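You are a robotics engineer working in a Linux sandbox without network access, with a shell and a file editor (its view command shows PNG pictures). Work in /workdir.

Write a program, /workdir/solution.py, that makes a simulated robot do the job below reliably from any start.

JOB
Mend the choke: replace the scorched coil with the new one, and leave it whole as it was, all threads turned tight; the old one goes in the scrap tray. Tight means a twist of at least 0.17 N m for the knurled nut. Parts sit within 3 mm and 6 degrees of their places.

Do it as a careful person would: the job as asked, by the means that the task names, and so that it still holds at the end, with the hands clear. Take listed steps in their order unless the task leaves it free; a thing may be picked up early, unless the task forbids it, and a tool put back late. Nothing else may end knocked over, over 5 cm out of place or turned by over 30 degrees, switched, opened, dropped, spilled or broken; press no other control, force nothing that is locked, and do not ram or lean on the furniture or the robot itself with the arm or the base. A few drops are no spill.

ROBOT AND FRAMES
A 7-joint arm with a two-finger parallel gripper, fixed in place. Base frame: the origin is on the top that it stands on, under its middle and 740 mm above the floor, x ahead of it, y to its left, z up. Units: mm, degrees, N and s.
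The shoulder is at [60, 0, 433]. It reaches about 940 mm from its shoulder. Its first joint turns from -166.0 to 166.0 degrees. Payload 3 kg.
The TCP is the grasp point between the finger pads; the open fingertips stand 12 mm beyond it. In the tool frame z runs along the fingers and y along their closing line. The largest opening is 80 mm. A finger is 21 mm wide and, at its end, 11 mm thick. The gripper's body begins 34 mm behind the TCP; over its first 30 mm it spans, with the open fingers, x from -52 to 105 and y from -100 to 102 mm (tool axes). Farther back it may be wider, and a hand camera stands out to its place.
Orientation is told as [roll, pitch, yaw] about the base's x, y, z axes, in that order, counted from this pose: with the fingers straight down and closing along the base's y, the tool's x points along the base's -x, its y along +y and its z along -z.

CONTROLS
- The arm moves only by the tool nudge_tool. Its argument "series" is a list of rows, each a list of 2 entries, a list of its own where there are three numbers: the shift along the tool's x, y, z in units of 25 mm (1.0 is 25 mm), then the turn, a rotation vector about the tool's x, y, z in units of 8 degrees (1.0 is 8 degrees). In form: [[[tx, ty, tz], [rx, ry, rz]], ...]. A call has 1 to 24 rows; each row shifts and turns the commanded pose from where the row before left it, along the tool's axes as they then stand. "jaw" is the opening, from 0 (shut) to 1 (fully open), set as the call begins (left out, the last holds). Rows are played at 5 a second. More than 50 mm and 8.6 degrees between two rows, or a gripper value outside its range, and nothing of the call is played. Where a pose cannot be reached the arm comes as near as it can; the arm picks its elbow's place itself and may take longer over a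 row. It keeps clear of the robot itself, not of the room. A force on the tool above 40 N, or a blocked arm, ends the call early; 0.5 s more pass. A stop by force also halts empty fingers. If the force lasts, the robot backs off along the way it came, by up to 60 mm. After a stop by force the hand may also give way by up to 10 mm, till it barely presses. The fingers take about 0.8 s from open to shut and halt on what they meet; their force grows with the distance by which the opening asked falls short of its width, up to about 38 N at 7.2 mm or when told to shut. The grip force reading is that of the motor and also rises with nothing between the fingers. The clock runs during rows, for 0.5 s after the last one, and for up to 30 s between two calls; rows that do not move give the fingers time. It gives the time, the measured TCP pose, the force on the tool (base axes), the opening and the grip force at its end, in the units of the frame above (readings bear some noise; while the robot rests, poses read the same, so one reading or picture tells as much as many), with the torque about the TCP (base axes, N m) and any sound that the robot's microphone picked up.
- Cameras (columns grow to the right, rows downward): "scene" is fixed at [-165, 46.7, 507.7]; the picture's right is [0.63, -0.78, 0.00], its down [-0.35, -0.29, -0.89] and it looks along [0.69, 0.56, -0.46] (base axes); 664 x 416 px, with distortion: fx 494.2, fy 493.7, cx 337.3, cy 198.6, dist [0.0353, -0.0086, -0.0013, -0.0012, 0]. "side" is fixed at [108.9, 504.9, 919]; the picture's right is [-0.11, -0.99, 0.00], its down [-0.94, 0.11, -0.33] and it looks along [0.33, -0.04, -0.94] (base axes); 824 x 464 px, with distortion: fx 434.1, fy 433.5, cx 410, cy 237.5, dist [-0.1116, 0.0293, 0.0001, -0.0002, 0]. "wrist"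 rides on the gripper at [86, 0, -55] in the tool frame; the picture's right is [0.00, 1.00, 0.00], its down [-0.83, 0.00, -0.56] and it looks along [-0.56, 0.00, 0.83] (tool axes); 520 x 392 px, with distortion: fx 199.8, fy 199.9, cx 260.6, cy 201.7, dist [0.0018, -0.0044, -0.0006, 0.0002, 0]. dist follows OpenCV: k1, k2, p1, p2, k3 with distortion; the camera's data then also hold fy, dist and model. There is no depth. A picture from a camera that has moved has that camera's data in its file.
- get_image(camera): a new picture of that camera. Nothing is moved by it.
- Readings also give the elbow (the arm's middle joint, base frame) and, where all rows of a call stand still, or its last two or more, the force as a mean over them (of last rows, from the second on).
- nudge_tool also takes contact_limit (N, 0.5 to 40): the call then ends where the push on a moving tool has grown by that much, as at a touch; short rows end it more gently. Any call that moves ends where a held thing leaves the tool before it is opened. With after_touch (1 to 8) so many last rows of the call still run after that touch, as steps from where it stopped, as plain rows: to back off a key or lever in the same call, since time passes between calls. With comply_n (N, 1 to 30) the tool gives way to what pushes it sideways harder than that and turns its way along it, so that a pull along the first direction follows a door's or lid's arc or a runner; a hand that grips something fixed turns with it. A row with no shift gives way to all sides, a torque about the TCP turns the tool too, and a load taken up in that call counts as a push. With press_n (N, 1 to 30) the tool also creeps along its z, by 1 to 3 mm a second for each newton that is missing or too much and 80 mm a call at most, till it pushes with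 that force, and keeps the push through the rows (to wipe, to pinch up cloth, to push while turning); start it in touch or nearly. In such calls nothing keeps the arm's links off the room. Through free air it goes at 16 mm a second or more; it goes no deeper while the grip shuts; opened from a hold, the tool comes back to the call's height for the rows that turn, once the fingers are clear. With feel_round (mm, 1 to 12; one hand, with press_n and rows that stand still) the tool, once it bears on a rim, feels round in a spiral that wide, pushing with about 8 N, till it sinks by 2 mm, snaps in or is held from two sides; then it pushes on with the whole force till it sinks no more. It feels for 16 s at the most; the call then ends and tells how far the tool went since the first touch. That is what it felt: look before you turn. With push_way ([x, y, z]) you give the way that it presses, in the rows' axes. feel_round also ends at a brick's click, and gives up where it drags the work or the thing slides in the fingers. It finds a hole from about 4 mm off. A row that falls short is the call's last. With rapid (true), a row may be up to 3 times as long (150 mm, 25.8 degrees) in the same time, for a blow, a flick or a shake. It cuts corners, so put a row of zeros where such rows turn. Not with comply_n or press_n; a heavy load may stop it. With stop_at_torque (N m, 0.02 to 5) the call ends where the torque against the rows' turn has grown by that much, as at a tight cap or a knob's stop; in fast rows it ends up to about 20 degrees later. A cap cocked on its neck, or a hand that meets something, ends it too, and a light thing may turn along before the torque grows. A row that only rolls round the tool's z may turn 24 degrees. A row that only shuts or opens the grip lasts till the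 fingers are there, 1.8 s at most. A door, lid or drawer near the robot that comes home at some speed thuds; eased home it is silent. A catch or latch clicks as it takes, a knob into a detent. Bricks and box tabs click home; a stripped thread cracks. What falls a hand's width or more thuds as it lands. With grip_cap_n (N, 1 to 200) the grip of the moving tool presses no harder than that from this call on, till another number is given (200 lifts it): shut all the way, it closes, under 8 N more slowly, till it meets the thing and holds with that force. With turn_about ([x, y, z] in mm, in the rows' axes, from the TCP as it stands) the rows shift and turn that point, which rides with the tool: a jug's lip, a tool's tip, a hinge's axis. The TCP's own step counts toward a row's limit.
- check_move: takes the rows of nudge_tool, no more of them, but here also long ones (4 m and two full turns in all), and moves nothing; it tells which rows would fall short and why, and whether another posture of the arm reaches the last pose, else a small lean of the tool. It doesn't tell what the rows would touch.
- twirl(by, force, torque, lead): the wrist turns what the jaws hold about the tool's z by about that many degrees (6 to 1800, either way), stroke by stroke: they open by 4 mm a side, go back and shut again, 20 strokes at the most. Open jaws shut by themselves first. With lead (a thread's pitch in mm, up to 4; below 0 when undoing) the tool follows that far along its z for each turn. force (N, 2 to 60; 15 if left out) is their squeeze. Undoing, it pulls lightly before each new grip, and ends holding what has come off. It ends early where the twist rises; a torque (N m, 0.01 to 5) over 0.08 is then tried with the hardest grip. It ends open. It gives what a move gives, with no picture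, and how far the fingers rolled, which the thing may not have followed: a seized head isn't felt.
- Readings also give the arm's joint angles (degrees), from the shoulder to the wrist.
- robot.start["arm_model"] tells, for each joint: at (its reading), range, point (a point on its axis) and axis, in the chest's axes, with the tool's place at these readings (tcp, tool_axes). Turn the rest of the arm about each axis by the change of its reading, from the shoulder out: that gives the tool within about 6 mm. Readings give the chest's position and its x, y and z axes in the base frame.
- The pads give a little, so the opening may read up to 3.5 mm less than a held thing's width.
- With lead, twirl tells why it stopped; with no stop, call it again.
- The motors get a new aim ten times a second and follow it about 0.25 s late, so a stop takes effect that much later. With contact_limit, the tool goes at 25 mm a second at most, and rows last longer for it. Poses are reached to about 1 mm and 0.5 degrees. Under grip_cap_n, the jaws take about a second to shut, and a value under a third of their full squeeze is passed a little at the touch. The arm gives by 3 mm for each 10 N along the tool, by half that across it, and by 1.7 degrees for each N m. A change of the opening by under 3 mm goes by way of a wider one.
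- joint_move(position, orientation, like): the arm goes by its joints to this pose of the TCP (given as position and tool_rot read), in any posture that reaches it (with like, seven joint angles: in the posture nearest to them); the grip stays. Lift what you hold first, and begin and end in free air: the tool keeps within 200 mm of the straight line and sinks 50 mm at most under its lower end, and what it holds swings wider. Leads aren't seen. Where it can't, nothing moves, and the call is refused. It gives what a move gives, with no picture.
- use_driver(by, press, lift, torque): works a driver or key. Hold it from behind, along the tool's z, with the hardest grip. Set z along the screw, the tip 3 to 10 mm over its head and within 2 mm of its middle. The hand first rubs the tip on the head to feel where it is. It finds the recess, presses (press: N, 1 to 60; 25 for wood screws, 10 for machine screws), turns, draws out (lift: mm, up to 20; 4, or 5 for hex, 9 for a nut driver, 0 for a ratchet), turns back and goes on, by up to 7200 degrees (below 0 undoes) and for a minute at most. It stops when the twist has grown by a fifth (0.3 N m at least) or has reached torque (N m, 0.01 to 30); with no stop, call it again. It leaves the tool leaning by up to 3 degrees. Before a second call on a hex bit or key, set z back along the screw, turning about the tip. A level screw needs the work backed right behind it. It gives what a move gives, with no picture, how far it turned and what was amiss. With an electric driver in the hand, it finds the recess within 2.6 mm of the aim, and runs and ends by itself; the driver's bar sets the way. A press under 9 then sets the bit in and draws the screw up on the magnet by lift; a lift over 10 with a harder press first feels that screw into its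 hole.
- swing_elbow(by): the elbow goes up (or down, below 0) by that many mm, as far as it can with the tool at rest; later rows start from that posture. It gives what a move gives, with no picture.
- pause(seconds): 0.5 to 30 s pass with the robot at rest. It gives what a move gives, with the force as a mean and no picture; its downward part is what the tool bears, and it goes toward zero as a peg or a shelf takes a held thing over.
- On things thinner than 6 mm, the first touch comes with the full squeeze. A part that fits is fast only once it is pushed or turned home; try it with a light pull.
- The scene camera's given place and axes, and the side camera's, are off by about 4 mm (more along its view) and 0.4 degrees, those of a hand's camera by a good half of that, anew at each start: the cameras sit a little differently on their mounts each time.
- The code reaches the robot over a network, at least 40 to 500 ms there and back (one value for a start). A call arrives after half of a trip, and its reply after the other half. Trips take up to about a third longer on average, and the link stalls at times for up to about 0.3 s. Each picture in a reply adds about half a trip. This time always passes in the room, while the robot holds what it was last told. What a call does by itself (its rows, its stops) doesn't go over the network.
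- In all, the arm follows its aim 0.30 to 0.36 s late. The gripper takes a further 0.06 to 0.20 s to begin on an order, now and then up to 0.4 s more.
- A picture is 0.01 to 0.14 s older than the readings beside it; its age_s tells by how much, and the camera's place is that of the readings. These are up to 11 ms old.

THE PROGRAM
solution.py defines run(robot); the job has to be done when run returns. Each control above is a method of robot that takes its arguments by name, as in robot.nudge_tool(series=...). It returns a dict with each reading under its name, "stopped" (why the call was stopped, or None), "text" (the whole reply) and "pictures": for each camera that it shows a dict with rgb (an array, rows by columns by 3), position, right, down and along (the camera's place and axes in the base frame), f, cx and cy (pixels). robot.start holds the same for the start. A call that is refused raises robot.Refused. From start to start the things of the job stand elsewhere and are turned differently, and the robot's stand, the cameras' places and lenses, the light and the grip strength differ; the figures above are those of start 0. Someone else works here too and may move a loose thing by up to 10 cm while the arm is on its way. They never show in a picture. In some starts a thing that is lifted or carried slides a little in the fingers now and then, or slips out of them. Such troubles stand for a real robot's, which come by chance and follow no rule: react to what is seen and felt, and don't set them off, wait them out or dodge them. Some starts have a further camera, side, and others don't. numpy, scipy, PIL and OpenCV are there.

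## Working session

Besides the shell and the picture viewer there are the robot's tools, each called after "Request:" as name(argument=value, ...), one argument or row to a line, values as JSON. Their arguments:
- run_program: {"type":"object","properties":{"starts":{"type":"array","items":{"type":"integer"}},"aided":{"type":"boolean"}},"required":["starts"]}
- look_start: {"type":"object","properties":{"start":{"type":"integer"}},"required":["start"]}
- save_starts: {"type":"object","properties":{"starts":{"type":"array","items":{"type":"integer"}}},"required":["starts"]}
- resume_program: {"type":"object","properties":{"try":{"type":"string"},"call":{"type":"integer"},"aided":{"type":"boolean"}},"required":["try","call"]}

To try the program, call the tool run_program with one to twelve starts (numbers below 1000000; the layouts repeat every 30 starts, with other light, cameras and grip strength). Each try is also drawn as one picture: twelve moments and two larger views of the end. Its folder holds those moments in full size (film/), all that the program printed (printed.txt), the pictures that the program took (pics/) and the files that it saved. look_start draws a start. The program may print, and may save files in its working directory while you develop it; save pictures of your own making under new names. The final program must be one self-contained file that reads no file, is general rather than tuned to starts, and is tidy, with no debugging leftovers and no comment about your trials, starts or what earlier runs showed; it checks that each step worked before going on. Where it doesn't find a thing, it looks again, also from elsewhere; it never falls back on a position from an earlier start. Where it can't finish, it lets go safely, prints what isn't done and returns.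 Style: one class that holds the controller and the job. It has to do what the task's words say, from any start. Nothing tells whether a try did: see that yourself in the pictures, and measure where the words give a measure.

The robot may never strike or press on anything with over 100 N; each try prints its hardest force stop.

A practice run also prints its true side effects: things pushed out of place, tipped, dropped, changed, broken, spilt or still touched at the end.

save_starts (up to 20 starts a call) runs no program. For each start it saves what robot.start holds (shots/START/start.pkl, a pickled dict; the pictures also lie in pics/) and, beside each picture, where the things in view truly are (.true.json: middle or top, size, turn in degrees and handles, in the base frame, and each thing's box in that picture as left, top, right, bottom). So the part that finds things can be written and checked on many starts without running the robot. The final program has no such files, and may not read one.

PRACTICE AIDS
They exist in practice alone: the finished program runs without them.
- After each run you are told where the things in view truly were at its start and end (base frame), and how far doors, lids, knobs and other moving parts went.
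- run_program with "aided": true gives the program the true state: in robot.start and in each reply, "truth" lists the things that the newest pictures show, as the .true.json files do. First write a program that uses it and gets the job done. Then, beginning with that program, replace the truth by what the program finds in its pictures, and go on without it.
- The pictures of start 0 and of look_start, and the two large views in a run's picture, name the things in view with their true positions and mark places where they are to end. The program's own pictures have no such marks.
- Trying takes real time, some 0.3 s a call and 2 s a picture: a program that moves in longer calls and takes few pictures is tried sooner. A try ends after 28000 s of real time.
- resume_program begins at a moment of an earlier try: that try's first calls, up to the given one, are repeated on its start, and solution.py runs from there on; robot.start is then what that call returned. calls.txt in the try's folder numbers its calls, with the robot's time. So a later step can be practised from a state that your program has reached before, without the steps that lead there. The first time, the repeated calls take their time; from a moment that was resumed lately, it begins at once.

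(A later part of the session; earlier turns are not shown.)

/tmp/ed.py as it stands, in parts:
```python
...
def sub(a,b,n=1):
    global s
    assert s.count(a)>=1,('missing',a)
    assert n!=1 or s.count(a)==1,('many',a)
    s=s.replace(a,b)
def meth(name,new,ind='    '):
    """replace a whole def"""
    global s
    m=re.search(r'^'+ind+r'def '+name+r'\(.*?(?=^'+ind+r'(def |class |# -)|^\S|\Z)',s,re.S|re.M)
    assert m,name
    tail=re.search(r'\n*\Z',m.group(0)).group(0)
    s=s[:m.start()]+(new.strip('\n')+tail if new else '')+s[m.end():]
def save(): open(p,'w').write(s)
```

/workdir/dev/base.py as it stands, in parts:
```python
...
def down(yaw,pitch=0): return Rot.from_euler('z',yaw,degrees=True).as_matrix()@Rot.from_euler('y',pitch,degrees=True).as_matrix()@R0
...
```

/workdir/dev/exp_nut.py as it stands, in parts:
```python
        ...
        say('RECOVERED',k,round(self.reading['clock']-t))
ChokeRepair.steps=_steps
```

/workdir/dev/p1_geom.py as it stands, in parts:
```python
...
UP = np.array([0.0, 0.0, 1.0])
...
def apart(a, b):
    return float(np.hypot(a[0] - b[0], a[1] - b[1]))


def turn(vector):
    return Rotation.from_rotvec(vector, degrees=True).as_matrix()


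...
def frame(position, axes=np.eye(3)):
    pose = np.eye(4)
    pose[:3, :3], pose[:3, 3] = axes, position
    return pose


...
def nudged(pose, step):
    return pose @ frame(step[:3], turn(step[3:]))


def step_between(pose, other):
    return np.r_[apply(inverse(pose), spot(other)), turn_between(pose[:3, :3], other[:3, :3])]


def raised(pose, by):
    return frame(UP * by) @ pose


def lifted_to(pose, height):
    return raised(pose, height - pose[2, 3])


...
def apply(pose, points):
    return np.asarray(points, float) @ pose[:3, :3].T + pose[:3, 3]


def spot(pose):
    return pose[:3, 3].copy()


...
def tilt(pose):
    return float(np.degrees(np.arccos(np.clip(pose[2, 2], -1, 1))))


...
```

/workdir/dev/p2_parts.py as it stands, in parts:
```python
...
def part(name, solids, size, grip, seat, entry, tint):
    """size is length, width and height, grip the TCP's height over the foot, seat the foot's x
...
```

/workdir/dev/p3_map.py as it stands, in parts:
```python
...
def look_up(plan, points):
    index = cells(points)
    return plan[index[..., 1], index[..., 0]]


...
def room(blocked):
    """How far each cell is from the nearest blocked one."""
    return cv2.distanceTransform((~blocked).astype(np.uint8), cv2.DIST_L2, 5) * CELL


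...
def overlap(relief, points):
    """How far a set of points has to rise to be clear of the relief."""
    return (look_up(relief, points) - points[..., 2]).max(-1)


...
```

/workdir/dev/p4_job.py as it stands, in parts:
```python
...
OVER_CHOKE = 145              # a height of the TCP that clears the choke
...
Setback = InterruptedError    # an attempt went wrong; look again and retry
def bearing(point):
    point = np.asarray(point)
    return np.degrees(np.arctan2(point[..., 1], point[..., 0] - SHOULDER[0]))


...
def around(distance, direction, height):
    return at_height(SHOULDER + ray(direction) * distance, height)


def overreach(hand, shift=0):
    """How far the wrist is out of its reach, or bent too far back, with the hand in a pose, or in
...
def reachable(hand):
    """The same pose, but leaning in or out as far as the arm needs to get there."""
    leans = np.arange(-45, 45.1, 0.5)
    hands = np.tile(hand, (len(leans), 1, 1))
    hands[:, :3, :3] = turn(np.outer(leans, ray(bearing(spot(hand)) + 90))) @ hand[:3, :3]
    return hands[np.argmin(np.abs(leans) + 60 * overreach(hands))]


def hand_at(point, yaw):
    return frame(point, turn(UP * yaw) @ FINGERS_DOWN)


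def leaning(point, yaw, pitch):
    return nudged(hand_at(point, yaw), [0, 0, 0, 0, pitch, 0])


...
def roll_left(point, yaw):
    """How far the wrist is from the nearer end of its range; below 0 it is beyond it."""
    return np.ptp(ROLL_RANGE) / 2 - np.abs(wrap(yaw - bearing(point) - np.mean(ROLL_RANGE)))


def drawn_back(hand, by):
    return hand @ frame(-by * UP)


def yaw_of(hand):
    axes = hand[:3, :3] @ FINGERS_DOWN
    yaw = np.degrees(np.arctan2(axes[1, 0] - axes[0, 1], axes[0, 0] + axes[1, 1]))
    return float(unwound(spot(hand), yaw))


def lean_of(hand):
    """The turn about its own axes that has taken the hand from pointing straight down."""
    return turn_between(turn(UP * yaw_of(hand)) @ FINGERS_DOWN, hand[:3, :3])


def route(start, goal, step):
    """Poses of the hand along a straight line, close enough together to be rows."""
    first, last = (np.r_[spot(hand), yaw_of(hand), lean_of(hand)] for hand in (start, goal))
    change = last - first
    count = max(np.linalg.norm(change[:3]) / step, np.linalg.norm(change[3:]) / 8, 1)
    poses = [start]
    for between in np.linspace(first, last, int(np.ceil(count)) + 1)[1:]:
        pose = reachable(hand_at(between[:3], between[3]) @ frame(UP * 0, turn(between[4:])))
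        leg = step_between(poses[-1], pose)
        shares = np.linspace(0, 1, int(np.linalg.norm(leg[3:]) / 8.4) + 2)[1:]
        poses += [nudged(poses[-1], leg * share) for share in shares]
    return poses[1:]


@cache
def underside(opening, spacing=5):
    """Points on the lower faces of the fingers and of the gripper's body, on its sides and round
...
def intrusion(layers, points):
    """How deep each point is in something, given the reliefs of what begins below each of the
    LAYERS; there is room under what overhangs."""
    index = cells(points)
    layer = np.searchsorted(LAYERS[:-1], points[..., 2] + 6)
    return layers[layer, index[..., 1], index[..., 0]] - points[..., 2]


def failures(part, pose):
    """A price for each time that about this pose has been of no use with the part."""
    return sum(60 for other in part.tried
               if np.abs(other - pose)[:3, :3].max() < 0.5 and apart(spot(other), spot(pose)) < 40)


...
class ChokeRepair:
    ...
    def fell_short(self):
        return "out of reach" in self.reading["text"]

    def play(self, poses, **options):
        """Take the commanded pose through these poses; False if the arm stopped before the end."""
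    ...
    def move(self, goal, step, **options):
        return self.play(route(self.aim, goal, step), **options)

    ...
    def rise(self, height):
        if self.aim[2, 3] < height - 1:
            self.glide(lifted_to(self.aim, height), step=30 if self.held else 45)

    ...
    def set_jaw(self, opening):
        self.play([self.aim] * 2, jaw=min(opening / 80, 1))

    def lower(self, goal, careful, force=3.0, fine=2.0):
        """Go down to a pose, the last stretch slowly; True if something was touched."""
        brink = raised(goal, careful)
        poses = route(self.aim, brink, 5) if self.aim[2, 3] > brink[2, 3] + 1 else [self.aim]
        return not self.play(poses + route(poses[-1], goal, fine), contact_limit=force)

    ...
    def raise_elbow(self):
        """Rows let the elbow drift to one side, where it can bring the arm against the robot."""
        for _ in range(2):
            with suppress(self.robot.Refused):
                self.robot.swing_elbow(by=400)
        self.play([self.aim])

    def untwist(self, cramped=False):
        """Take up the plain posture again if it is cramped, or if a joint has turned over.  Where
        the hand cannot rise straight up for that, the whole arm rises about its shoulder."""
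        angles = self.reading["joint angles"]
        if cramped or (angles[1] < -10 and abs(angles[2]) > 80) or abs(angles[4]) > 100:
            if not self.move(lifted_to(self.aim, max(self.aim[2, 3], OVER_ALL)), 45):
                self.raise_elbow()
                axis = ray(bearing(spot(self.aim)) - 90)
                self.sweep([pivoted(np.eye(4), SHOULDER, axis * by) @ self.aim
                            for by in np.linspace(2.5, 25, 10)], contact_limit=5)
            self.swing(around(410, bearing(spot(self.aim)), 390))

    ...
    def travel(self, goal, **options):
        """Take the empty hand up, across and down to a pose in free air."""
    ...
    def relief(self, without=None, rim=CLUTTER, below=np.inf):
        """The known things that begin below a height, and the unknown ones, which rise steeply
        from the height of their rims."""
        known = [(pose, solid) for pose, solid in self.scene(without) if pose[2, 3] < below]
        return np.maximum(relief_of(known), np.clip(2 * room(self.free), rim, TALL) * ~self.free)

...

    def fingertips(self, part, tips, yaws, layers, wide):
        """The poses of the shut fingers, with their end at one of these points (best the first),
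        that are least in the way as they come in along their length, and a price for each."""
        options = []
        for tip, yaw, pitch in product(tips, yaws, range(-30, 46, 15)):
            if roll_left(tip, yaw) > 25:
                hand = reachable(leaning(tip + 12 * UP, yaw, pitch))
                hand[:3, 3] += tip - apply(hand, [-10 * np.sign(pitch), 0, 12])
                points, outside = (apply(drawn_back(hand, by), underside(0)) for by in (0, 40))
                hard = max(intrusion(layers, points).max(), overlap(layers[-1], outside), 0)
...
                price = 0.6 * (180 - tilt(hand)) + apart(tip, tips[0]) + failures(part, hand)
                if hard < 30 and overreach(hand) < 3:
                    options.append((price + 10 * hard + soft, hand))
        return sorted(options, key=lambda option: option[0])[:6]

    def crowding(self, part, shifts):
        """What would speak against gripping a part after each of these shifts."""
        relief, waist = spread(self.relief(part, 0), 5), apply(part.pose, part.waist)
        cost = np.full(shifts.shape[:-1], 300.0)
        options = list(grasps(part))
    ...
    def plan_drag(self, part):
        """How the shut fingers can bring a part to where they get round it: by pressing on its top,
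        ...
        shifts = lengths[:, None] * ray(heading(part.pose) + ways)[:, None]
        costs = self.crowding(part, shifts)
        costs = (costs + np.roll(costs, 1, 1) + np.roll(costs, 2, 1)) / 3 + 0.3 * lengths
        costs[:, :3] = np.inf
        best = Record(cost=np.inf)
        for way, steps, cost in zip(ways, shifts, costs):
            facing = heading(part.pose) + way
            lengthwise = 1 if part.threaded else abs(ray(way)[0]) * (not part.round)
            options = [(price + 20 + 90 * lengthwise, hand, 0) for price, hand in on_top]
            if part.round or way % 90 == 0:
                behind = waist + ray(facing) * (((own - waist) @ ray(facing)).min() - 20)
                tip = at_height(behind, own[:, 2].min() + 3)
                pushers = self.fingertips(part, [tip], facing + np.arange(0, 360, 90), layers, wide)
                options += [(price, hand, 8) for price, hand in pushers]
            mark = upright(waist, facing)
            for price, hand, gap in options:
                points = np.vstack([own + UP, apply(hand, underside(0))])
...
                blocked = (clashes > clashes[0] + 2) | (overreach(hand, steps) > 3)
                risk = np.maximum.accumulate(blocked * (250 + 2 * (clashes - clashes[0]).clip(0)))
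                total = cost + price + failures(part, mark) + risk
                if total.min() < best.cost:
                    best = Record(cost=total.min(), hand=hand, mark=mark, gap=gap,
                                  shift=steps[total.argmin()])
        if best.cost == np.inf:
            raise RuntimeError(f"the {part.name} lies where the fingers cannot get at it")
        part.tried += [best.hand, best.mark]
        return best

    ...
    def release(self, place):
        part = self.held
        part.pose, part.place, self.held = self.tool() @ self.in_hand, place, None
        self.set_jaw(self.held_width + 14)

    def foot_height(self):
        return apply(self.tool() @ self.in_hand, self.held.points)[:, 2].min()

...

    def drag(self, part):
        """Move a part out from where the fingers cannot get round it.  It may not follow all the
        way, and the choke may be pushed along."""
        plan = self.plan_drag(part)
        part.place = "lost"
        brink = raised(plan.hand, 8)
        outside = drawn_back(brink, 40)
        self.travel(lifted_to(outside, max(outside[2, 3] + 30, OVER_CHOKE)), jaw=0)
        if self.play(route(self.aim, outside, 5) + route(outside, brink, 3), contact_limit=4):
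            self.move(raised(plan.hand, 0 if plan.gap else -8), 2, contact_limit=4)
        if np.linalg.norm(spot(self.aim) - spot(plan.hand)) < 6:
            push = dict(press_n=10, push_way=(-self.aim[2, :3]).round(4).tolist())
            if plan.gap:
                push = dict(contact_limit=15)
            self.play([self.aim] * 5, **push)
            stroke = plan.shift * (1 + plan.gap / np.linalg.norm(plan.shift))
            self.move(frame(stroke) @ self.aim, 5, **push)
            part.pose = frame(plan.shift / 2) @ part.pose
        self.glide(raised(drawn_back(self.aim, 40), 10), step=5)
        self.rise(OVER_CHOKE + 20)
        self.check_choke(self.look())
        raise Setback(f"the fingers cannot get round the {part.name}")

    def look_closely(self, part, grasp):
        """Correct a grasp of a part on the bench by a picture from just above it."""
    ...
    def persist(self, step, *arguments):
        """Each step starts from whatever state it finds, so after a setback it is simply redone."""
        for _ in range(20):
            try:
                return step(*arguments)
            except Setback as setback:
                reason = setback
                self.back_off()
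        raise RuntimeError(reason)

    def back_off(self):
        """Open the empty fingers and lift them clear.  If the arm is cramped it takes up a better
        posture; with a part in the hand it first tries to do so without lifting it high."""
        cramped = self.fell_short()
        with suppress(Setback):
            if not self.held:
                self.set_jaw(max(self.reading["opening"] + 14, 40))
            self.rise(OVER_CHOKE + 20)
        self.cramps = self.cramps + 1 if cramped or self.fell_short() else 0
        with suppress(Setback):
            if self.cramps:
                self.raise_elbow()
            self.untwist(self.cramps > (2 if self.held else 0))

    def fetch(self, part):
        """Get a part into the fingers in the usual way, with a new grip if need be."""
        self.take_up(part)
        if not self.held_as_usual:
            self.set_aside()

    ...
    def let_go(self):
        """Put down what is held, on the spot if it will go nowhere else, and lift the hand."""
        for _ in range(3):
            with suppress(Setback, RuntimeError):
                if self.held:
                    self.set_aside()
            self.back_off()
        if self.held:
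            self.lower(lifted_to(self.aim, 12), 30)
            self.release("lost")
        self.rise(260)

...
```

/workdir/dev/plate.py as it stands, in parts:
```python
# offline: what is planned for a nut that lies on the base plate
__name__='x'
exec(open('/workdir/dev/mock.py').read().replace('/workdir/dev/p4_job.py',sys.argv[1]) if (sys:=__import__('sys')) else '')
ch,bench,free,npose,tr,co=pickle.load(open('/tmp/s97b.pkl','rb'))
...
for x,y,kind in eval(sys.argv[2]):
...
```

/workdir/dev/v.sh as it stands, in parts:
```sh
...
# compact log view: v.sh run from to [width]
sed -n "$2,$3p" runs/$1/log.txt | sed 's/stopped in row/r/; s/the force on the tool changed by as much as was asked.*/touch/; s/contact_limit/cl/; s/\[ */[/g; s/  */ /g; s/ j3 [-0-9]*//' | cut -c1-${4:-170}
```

```bash
cd /workdir && cat > /tmp/e4.py <<'E'
exec(open('/workdir/dev/ed.py').read())
meth('route','''
def route(start, goal, step):
    """Poses of the hand along a straight line, close enough together to be rows.  Its lean does
    not go round with its yaw, since that would wind up the wrist."""
    first, last = (np.r_[spot(hand), yaw_of(hand), hand[:3, :3] @ lean_of(hand)]
                   for hand in (start, goal))
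    change = last - first
    count = max(np.linalg.norm(change[:3]) / step, np.linalg.norm(change[3:]) / 8, 1)
    poses = [start]
    for between in np.linspace(first, last, int(np.ceil(count)) + 1)[1:]:
        pose = reachable(frame(between[:3], turn(between[4:])) @ hand_at(UP * 0, between[3]))
        leg = step_between(poses[-1], pose)
        shares = np.linspace(0, 1, int(np.linalg.norm(leg[3:]) / 8.4) + 2)[1:]
        poses += [nudged(poses[-1], leg * share) for share in shares]
    return poses[1:]
''',ind='')
meth('fingertips','''
    def fingertips(self, part, tips, yaws, layers, wide):
        """The poses of the shut fingers, with their end at one of these points (best the first),
        that are least in the way: each with a price, and with how far the fingers have to come in
        along their length, to get under what overhangs."""
        options = []
        for tip, yaw, pitch in product(tips, yaws, range(-30, 46, 15)):
            if roll_left(tip, yaw) > 25:
                hand = reachable(leaning(tip + 12 * UP, yaw, pitch))
                hand[:3, 3] += tip - apply(hand, [-10 * np.sign(pitch), 0, 12])
                points = apply(hand, underside(0))
                above, inward = min((max(overlap(layers[-1], points - by * hand[:3, 2]), 0), by)
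                                    for by in (0, 40))
                hard = max(intrusion(layers, points).max(), above)
                soft = np.clip(overlap(wide, points), 0, 40)
                price = 0.6 * (180 - tilt(hand)) + apart(tip, tips[0]) + failures(part, hand)
                if hard < 30 and overreach(hand) < 3:
                    options.append((price + 10 * hard + soft, hand, inward))
        return sorted(options, key=lambda option: option[0])[:6]
''')
sub('''            options = [(price + 20 + 90 * lengthwise, hand, 0) for price, hand in on_top]
''','''            options = [(price + 20 + 90 * lengthwise, *how, 0) for price, *how in on_top]
''')
sub('options += [(price, hand, 8) for price, hand in pushers]','options += [(*pusher, 8) for pusher in pushers]')
sub('for price, hand, gap in options:','for price, hand, inward, gap in options:')
sub('''best = Record(cost=total.min(), hand=hand, mark=mark, gap=gap,
''','''best = Record(cost=total.min(), hand=hand, inward=inward, mark=mark, gap=gap,
''')
meth('drag','''
    def drag(self, part):
        """Move a part out from where the fingers cannot get round it.  It may be left anywhere
        along the stroke, so the search for it begins at the middle."""
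        plan = self.plan_drag(part)
        part.place = "lost"
        brink = raised(plan.hand, 10)
        outside = drawn_back(brink, plan.inward)
        self.travel(lifted_to(outside, max(plan.hand[2, 3] + 60, OVER_CHOKE)), jaw=0)
        if self.play(route(self.aim, outside, 5) + route(outside, brink, 3), contact_limit=4):
            self.move(raised(plan.hand, 0 if plan.gap else -8), 2, contact_limit=4)
        if np.linalg.norm(spot(self.aim) - spot(plan.hand)) < 6:
            push = dict(press_n=10, push_way=(-self.aim[2, :3]).round(4).tolist())
            if plan.gap:
                push = dict(contact_limit=15)
            self.play([self.aim] * 5, **push)
            stroke = plan.shift * (1 + plan.gap / np.linalg.norm(plan.shift))
            self.move(frame(stroke) @ self.aim, 5, **push)
            part.pose = frame(plan.shift / 2) @ part.pose
        else:
            part.tried += [plan.hand] * 2
        self.move(raised(drawn_back(self.aim, plan.inward), 20), 5, contact_limit=8)
        raise Setback(f"the fingers cannot get round the {part.name}")
''')
sub('''    def untwist(self, cramped=False):''','''    def wrist_turned_over(self):
        return abs(self.reading["joint angles"][4]) > 100

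    def untwist(self, cramped=False):''')
sub('or abs(angles[4]) > 100:','or self.wrist_turned_over():')
sub('''    def foot_height(self):''','''    def put_down_here(self):
        self.lower(lifted_to(self.aim, 12), 30)
        self.release("lost")

    def foot_height(self):''')
sub('''            self.lower(lifted_to(self.aim, 12), 30)
            self.release("lost")
        self.rise(260)''','''            self.put_down_here()
        self.rise(260)''')
meth('back_off','''
    def back_off(self):
        """Open the empty fingers and lift them clear.  If the arm is cramped it takes up a better
        posture; with a part in the hand it first tries to do so without lifting it high.  Where a
        wrist that has turned over will not come back with the part, that is put down."""
        cramped = self.fell_short()
        with suppress(Setback):
            if self.held and cramped and self.cramps and self.wrist_turned_over():
                if look_up(room(~self.bench | (self.relief() > 0)), spot(self.aim)) > 25:
                    self.put_down_here()
            if not self.held:
                self.set_jaw(max(self.reading["opening"] + 14, 40))
            self.rise(OVER_CHOKE + 20)
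        self.cramps = self.cramps + 1 if cramped or self.fell_short() else 0
        with suppress(Setback):
            if self.cramps:
                self.raise_elbow()
            self.untwist(self.cramps > (2 if self.held else 0))
''')
sub('for _ in range(20):\n            try:','for _ in range(30):\n            try:')
save()
E
python3 /tmp/e4.py; awk 'length>100{print FILENAME": "FNR}' dev/p4_job.py
cat > /tmp/t1.py <<'E'
import numpy as np
def load(p):
    g={}; exec(''.join(open('/workdir/dev/'+f).read() for f in ('p1_geom.py','p2_parts.py','p3_map.py'))+open(p).read(),g); return g
N,O=load('/workdir/dev/p4_job.py'),load('/workdir/dev/old10/p4_job.py'); globals().update(N)
rng=np.random.default_rng(0); worst=0; end=0; rot=0; dup=0
for k in range(200):
    P=[around(rng.uniform(330,760),rng.uniform(-40,70),rng.uniform(20,200)) for _ in range(2)]
    Y=[bearing(p)+rng.uniform(-70,175) for p in P]
    a,b=(reachable(hand_at(p,y)) for p,y in zip(P,Y))
    r,o=route(a,b,30),O['route'](a,b,30)
    if tilt(a)>179.9 and tilt(b)>179.9: assert len(r)==len(o); worst=max(worst,np.abs(np.array(r)-np.array(o)).max())
    a,b=(reachable(nudged(hand_at(p,y),[0,0,0,rng.uniform(-20,20),rng.uniform(-32,45),0])) for p,y in zip(P,Y))
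    r=route(a,b,30); end=max(end,np.abs(r[-1]-O['route'](a,b,30)[-1]).max())
    rot=max(rot,max(np.linalg.norm(step_between(x,y)[3:]) for x,y in zip([a]+r,r)))
print(worst,end,rot, len(route(a,a,3)))
E
python3 /tmp/t1.py; python3 dev/plate.py /workdir/dev/p4_job.py "[(-95,26,'down'),(-30,28,'down')]"
dev/build.sh; { sed 's/^ChokeRepair.steps=_steps/ChokeRepair.steps=_steps/' dev/exp_nut.py; echo "DROPS=2; SALT=1"; } >> solution.py; sed -i 's/for _ in range(30):/for _ in range(9):/' solution.py; grep -c "range(9)" solution.py
```

```text
0 2.2737367544323206e-13 8.345980460888558 1
-95 26 down top 185 [-94.8  28.6  44.4] lean [ -0. -30.  -0.] yaw -85 shift [25.9 96.6  0. ] 6s
-30 28 down top 191 [-29.7  34.6  44.6] lean [-0. 45.  0.] yaw 80 shift [  0. 100.   0.] 8s
1
```

Request:
run_program(
  starts=[20,23],
  aided=true,
)

```text
start 20: the program ran to its end; ended at 611 s after 291 calls; force stops 0; side effects: none; picture: runs/056_start20/film.png
truly, at the start (base frame, mm): choke core middle [593.0, 497.0, 57.0], turned -111.0 degrees; red choke coil middle [615.0, 553.0, 39.0], turned -111.0 degrees; spacer ring middle [615.0, 553.0, 62.0], turned -111.0 degrees; new coil middle [317.0, 393.0, 17.0], turned 84.0 degrees; spacer ring middle [593.0, 497.0, 62.0], turned -111.0 degrees; blue choke coil middle [571.0, 441.0, 39.0], turned -111.0 degrees; spacer ring middle [571.0, 441.0, 62.0], turned -111.0 degrees; iron yoke middle [593.0, 497.0, 74.0], turned -111.0 degrees; insulating bar middle [593.0, 497.0, 86.0], turned -111.0 degrees; clamp bar middle [593.0, 497.0, 96.0], turned -111.0 degrees; knurled nut middle [630.0, 592.0, 111.0], turned -111.0 degrees; knurled nut middle [556.0, 402.0, 111.0], turned -111.0 degrees; scorched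 coil middle [593.0, 497.0, 39.0], turned -111.0 degrees; scrap tray top [433.0, 288.0, 4.0], turned -171.0 degrees; scrap tray middle [433.0, 288.0, 15.0], turned -171.0 degrees
truly, at the end (base frame, mm): choke core middle [529.0, 478.0, 57.0], turned -111.0 degrees; red choke coil middle [551.0, 534.0, 39.0], turned -111.0 degrees; spacer ring middle [551.0, 534.0, 62.0], turned -111.0 degrees; new coil middle [317.0, 393.0, 17.0], turned 84.0 degrees; spacer ring middle [529.0, 478.0, 62.0], turned -111.0 degrees; blue choke coil middle [508.0, 422.0, 39.0], turned -111.0 degrees; spacer ring middle [508.0, 422.0, 62.0], turned -111.0 degrees; iron yoke middle [529.0, 478.0, 74.0], turned -111.0 degrees; insulating bar middle [529.0, 478.0, 86.0], turned -111.0 degrees; clamp bar middle [529.0, 478.0, 96.0], turned -111.0 degrees; knurled nut middle [566.0, 573.0, 111.0], turned -111.0 degrees; knurled nut middle [330.0, 179.0, 10.0], turned 165.0 degrees; scorched coil middle [529.0, 478.0, 39.0], turned -111.0 degrees; scrap tray top [433.0, 288.0, 4.0], turned -171.0 degrees; scrap tray middle [433.0, 288.0, 15.0], turned -171.0 degrees; parts bin middle [520.0, -95.0, 45.0], turned -135.0 degrees
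The choke is mended and the scorched coil is in the tray.

start 23: the program ran to its end; ended at 742 s after 335 calls; force stops 0; side effects: none; picture: runs/056_start23/film.png
truly, at the start (base frame, mm): choke core middle [551.0, 529.0, 57.0], turned -173.0 degrees; red choke coil middle [610.0, 537.0, 39.0], turned -173.0 degrees; spacer ring middle [610.0, 537.0, 62.0], turned -173.0 degrees; new coil middle [506.0, 323.0, 17.0], turned -68.0 degrees; spacer ring middle [551.0, 529.0, 62.0], turned -173.0 degrees; blue choke coil middle [491.0, 522.0, 39.0], turned -173.0 degrees; spacer ring middle [491.0, 522.0, 62.0], turned -173.0 degrees; iron yoke middle [551.0, 529.0, 74.0], turned -173.0 degrees; insulating bar middle [551.0, 529.0, 86.0], turned -173.0 degrees; clamp bar middle [551.0, 529.0, 96.0], turned -173.0 degrees; knurled nut middle [652.0, 542.0, 111.0], turned -173.0 degrees; knurled nut middle [450.0, 517.0, 111.0], turned -173.0 degrees; scorched coil middle [551.0, 529.0, 39.0], turned -173.0 degrees; scrap tray top [358.0, 211.0, 4.0], turned -58.0 degrees; scrap tray middle [358.0, 211.0, 15.0], turned -58.0 degrees; leaflet middle [721.0, 239.0, 133.0], turned -125.0 degrees
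truly, at the end (base frame, mm): choke core middle [524.0, 496.0, 57.0], turned -173.0 degrees; red choke coil middle [584.0, 503.0, 39.0], turned -173.0 degrees; spacer ring middle [584.0, 503.0, 62.0], turned -173.0 degrees; new coil middle [506.0, 323.0, 17.0], turned -68.0 degrees; spacer ring middle [524.0, 496.0, 62.0], turned -173.0 degrees; blue choke coil middle [465.0, 488.0, 39.0], turned -173.0 degrees; spacer ring middle [465.0, 488.0, 62.0], turned -173.0 degrees; iron yoke middle [524.0, 496.0, 74.0], turned -173.0 degrees; insulating bar middle [524.0, 496.0, 86.0], turned -173.0 degrees; clamp bar middle [524.0, 496.0, 96.0], turned -173.0 degrees; knurled nut middle [626.0, 508.0, 111.0], turned -173.0 degrees; knurled nut middle [614.0, 480.0, 21.0], turned -150.0 degrees; scorched coil middle [524.0, 496.0, 39.0], turned -173.0 degrees; scrap tray top [358.0, 211.0, 4.0], turned -58.0 degrees; leaflet middle [721.0, 239.0, 133.0], turned -125.0 degrees; scrap tray middle [358.0, 211.0, 15.0], turned -58.0 degrees
Not done: drop 0, and all that follows it: the fingers cannot get round the knurled nut.
```

```bash
cd /workdir; for s in 20 23; do echo "=== $s $(tail -1 runs/056_start$s/log.txt)"; grep -E "INDUCED|RECOVERED|!!|^ *= (astray|bench|seat)|'(square|rough|usual)'| (push|top)$|out of reach" runs/056_start$s/log.txt | sed 's/InterruptedError //; s/  */ /g; s/array//g' | cut -c1-190 | head -60; done
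```

```text
=== 20 cpu 130.84280290299998
INDUCED knurled nut [-72.4 -24.8 120.7]
 = astray [ -0.8 -107.7 5.7] 55 ERR [-0.1 0.1 -0.6] yaw -63.3 tilt 55
 = (([637.1, 447.5, 15.7]), 109, ([ -0., -15., -0.]), 'rough', 316, 28, 40)
 !! the knurled nut needs a new grip
 = bench [-242.2 242.6 0. ] 0 ERR [ 0.4 -0.7 0. ] yaw -11.3 tilt 0
 = (([216.4, 337.3, 15.5]), 5, ([ 0., 0., -0.]), 'usual', 0, 24, 0)
RECOVERED 0 113
INDUCED knurled nut [-84.8 21.1 120.9]
 = astray [-73.7 85.2 20.6] 177 ERR [-0.5 -0.4 0.6] yaw 51.0 tilt 180
 = (([423.6, 438.5, 18.1]), -14, ([ 2.2, -32.2, -0. ]), 'square', 260, 24, 105)
 !! the knurled nut needs a new grip
 = astray [-384. 55.5 12. ] 89 ERR [-0.3 -0.1 -0.9] yaw -89.1 tilt 90
 = (([333.6, 126.5, 22.9]), 56, ([-15.1, -13.8, -0. ]), 'square', 126, 24, 30)
 !! the knurled nut needs a new grip
 = astray [-437.6 32.4 12.1] 90 ERR [-0.3 0.2 -0.9] yaw -88.7 tilt 90
 = (([342.3, 66.2, 13.6]), 84, ([-0. , 0.3, 0. ]), 'square', 150, 24, 45)
 !! the knurled nut needs a new grip
 = astray [-442. 24.4 11.9] 89 ERR [-0.3 0.2 -0.9] yaw -88.5 tilt 90
 = (([348.3, 59.2, 14. ]), -6, ([ 1.1, 0. , -0. ]), 'square', 184, 20, 60)
 !! the knurled nut needs a new grip
 = astray [-397.9 67.2 12.1] 90 ERR [-0.3 -0.1 0.1] yaw -88.8 tilt 90
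 = (([334.3, 118.9, 16.9]), 130, ([ -0., -30., -0.]), 'square', 103, 24, 15)
 !! the knurled nut needs a new grip
 #257 543s n4 [327. 181. 221.2] 145.8 e [ 1.3 -0.5 -108.8] [ 0.7 -1.2 -0. ] F [ 0.2 -0.6 0. ] T0.02 op 52.0 j3 -36 out of reach, approached as far as the arm can: row 2 (row 2: joint 6, 7 at
 = bench [-349.2 84.2 0. ] 0 ERR [0.5 0.1 0. ] yaw -36.1 tilt 0
 = (([326.5, 181.1, 15.5]), 140, ([ 0., 0., -0.]), 'usual', 0, 24, 0)
RECOVERED 1 310
=== 23 cpu 305.21900106799995
INDUCED knurled nut [ 79.8 -21.5 132.4]
 = astray [ 83.3 -17.2 21.3] 92 ERR [ 0.2 0.3 -0. ] yaw -88.8 tilt 90
 = [618.8 475.4 48.1] [ 0. -30. 0.] [-21.4 -87.4 0. ] top
 !! the fingers cannot get round the knurled nut
 = astray [ 94.3 -42.7 20. ] 89 ERR [ 3.9 -6.6 -0.8] yaw 1.6 tilt 90
 = [615.5 474.1 47.4] [ -0. -30. 0.] [-110.7 -68.1 0. ] top
 !! the fingers cannot get round the knurled nut
 = astray [ 94.7 -42.2 20. ] 86 ERR [ 4.2 -6.2 -0.3] yaw -87.7 tilt 90
 = [617.8 478.8 48. ] [ -0. -30. 0.] [ 26.8 -85.9 0. ] top
 !! the fingers cannot get round the knurled nut
 = astray [ 83.7 -18.5 19.5] 83 ERR [ 0.8 -0.8 -0.2] yaw -88.2 tilt 90
 = [618.1 472.4 48.5] [-0. 30. 0.] [-20.5 -87.6 0. ] top
 !! the fingers cannot get round the knurled nut
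 = astray [ 98.3 -23.9 14.2] 73 ERR [ 1.9 0.5 -3.9] yaw -8.2 tilt 90
 = [614. 475. 46.2] [ 0. -30. 0.] [-72.1 -53.9 0. ] top
 !! the fingers cannot get round the knurled nut
 = astray [ 83.2 -17.2 21.1] 92 ERR [ 0.1 0.3 -0.2] yaw -89.3 tilt 90
 = [618.3 470.9 47.2] [ 0. 30. -0.] [ 46. -77.4 0. ] top
 !! the fingers cannot get round the knurled nut
 = astray [ 83.1 -17.1 21.7] 92 ERR [0.2 0.4 0.3] yaw -88.1 tilt 90
 = [615.3 473.8 48.1] [-12.3 40.4 0. ] [-20.3 -87.7 0. ] top
 !! the fingers cannot get round the knurled nut
 = astray [ 94.6 -42.6 19.6] 88 ERR [ 4.1 -6.5 -1. ] yaw -87.8 tilt 90
 = [620.1 476.4 47.2] [ 0. -30. 0.] [-110. -69.2 0. ] top
 !! the fingers cannot get round the knurled nut
 = astray [ 83.1 -17.2 21.2] 91 ERR [ 0.3 0.4 -0.1] yaw -87.5 tilt 90
 = [617.9 479. 47.9] [ -0. -30. 0.] [ 21.1 -66.8 0. ] top
 !! the fingers cannot get round the knurled nut
```

```bash
cd /workdir && cat dev/build.sh && ls dev && wc -l dev/p*.py solution.py
```

```text
#!/bin/sh
# build.sh [final | slip DROPS SALT]
cd /workdir/dev
cat p1_geom.py p2_parts.py p3_map.py p4_job.py > ../solution.py
[ "$1" = final ] || cat spy.py >> ../solution.py
[ "$1" = slip ] && { cat exp_slip.py; echo "DROPS=$2; SALT=$3"; } >> ../solution.py
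python3 -c "import ast;ast.parse(open('../solution.py').read())"
base.py
build.sh
calls.py
cases.py
ed.py
exp_cramp.py
exp_drop.py
exp_elbow.py
exp_flip.py
exp_floor.py
exp_ghost.py
exp_hand.py
exp_lean.py
exp_nut.py
exp_slip.py
exp_stuck.py
exp_survey.py
final_040.py
final_044.py
final_052.py
lay.py
lays.py
loc.py
mc.py
mock.py
mont.py
old
old10
old2
old3
old4
old5
old6
old7
old8
old9
ortho.py
p1_geom.py
p2_parts.py
p3_map.py
p4_job.py
pics.py
plate.py
r97.py
r97b.py
replay.py
rl.py
s.sh
spy.py
v.sh
vt.py
w.sh
   402 dev/p1_geom.py
    95 dev/p2_parts.py
   136 dev/p3_map.py
  1369 dev/p4_job.py
     7 dev/pics.py
    14 dev/plate.py
  2111 solution.py
  4134 total
```

```bash
cd /workdir && dev/build.sh final && cp solution.py dev/final_057.py && wc -l solution.py && diff dev/final_052.py solution.py | head -400
```

```text
2002 solution.py
652a653
> LAYERS = np.arange(12, 121, 12)
714a716,719
> def drawn_back(hand, by):
>     return hand @ frame(-by * UP)
> 
> 
727,728c732,735
<     """Poses of the hand along a straight line, close enough together to be rows."""
<     first, last = (np.r_[spot(hand), yaw_of(hand), lean_of(hand)] for hand in (start, goal))
---
>     """Poses of the hand along a straight line, close enough together to be rows.  Its lean does
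>     not go round with its yaw, since that would wind up the wrist."""
>     first, last = (np.r_[spot(hand), yaw_of(hand), hand[:3, :3] @ lean_of(hand)]
>                    for hand in (start, goal))
733c740
<         pose = reachable(hand_at(between[:3], between[3]) @ frame(UP * 0, turn(between[4:])))
---
>         pose = reachable(frame(between[:3], turn(between[4:])) @ hand_at(UP * 0, between[3]))
757a765,772
> def intrusion(layers, points):
>     """How deep each point is in something, given the reliefs of what begins below each of the
>     LAYERS; there is room under what overhangs."""
>     index = cells(points)
>     layer = np.searchsorted(LAYERS[:-1], points[..., 2] + 6)
>     return layers[layer, index[..., 1], index[..., 0]] - points[..., 2]
> 
> 
954a970,972
>     def wrist_turned_over(self):
>         return abs(self.reading["joint angles"][4]) > 100
> 
959c977
<         if cramped or (angles[1] < -10 and abs(angles[2]) > 80) or abs(angles[4]) > 100:
---
>         if cramped or (angles[1] < -10 and abs(angles[2]) > 80) or self.wrist_turned_over():
1055,1058c1073,1077
<     def relief(self, without=None, rim=CLUTTER):
<         """The known things, and the unknown ones rising steeply from the height of their rims."""
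<         unknown = np.clip(2 * room(self.free), rim, TALL) * ~self.free
<         return np.maximum(relief_of(self.scene(without)), unknown)
---
>     def relief(self, without=None, rim=CLUTTER, below=np.inf):
>         """The known things that begin below a height, and the unknown ones, which rise steeply
>         from the height of their rims."""
>         known = [(pose, solid) for pose, solid in self.scene(without) if pose[2, 3] < below]
>         return np.maximum(relief_of(known), np.clip(2 * room(self.free), rim, TALL) * ~self.free)
1126,1127c1145,1146
<         Close by it may lie on anything; what has rolled far is down on the bench.  Glints can
<         mislead as to how a round part lies, so those get a second search."""
---
>         Close by it may lie on anything; what has rolled far is low down.  Glints can mislead as to
>         how a round part lies, so those get a second search."""
1129c1148
<         support = np.minimum(spread(relief, part.length / 2) + 3, 115 if reach < 200 else 5)
---
>         support = np.minimum(spread(relief, part.length / 2) + 3, 115 if reach < 200 else 11)
1414c1433
<     def fingertips(self, part, tips, yaws, reliefs):
---
>     def fingertips(self, part, tips, yaws, layers, wide):
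1416c1435,1436
<         that are least in the way, and a price for each."""
---
>         that are least in the way: each with a price, and with how far the fingers have to come in
>         along their length, to get under what overhangs."""
1423c1443,1446
<                 hard, soft = (max(overlap(relief, points), 0) for relief in reliefs)
---
>                 above, inward = min((max(overlap(layers[-1], points - by * hand[:3, 2]), 0), by)
>                                     for by in (0, 40))
>                 hard = max(intrusion(layers, points).max(), above)
>                 soft = np.clip(overlap(wide, points), 0, 40)
1426c1449
<                     options.append((price + 10 * hard + min(soft, 40), hand))
---
>                     options.append((price + 10 * hard + soft, hand, inward))
1446c1469,1470
<         reliefs = [self.relief(part, 0), spread(self.relief(part, TALL), 10)]
---
>         layers = np.array([self.relief(part, 0, below) for below in LAYERS])
>         wide = spread(self.relief(part, TALL), 10)
1448c1472
<         on_top = self.fingertips(part, tops(part), range(0, 360, 15), reliefs)
---
>         on_top = self.fingertips(part, tops(part), range(0, 360, 15), layers, wide)
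1458c1482
<             options = [(price + 20 + 90 * lengthwise, hand, 0) for price, hand in on_top]
---
>             options = [(price + 20 + 90 * lengthwise, *how, 0) for price, *how in on_top]
1462,1463c1486,1487
<                 pushers = self.fingertips(part, [tip], facing + np.arange(0, 360, 90), reliefs)
<                 options += [(price, hand, 8) for price, hand in pushers]
---
>                 pushers = self.fingertips(part, [tip], facing + np.arange(0, 360, 90), layers, wide)
>                 options += [(*pusher, 8) for pusher in pushers]
1465c1489
<             for price, hand, gap in options:
---
>             for price, hand, inward, gap in options:
1467c1491
<                 clashes = (look_up(reliefs[0], steps[:, None] + points) > points[:, 2]).sum(1)
---
>                 clashes = (intrusion(layers, steps[:, None] + points) > 0).sum(1)
1469c1493,1494
<                 total = cost + price + failures(part, mark) + 250 * np.maximum.accumulate(blocked)
---
>                 risk = np.maximum.accumulate(blocked * (250 + 2 * (clashes - clashes[0]).clip(0)))
>                 total = cost + price + failures(part, mark) + risk
1471c1496
<                     best = Record(cost=total.min(), hand=hand, mark=mark, gap=gap,
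---
>                     best = Record(cost=total.min(), hand=hand, inward=inward, mark=mark, gap=gap,
1603a1629,1632
>     def put_down_here(self):
>         self.lower(lifted_to(self.aim, 12), 30)
>         self.release("lost")
> 
1652c1681,1682
<         """Move a part out from where the fingers cannot get round it."""
---
>         """Move a part out from where the fingers cannot get round it.  It may be left anywhere
>         along the stroke, so the search for it begins at the middle."""
1655,1657c1685,1690
<         self.travel(lifted_to(plan.hand, max(plan.hand[2, 3] + 60, OVER_CHOKE)), jaw=0)
<         self.lower(raised(plan.hand, 0 if plan.gap else -8), 14, force=4)
<         if abs(self.aim[2, 3] - plan.hand[2, 3]) < 5:
---
>         brink = raised(plan.hand, 10)
>         outside = drawn_back(brink, plan.inward)
>         self.travel(lifted_to(outside, max(plan.hand[2, 3] + 60, OVER_CHOKE)), jaw=0)
>         if self.play(route(self.aim, outside, 5) + route(outside, brink, 3), contact_limit=4):
>             self.move(raised(plan.hand, 0 if plan.gap else -8), 2, contact_limit=4)
>         if np.linalg.norm(spot(self.aim) - spot(plan.hand)) < 6:
1664,1665c1697,1700
<             part.pose = frame(plan.shift) @ part.pose
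<         self.glide(raised(self.aim, 20), step=5)
---
>             part.pose = frame(plan.shift / 2) @ part.pose
>         else:
>             part.tried += [plan.hand] * 2
>         self.move(raised(drawn_back(self.aim, plan.inward), 20), 5, contact_limit=8)
1826c1861
<         for _ in range(20):
---
>         for _ in range(30):
1836c1871,1872
<         posture; with a part in the hand it first tries to do so without lifting it high."""
---
>         posture; with a part in the hand it first tries to do so without lifting it high.  Where a
>         wrist that has turned over will not come back with the part, that is put down."""
1838a1875,1877
>             if self.held and cramped and self.cramps and self.wrist_turned_over():
>                 if look_up(room(~self.bench | (self.relief() > 0)), spot(self.aim)) > 25:
>                     self.put_down_here()
1945,1946c1984
<             self.lower(lifted_to(self.aim, 12), 30)
<             self.release("lost")
---
>             self.put_down_here()
```

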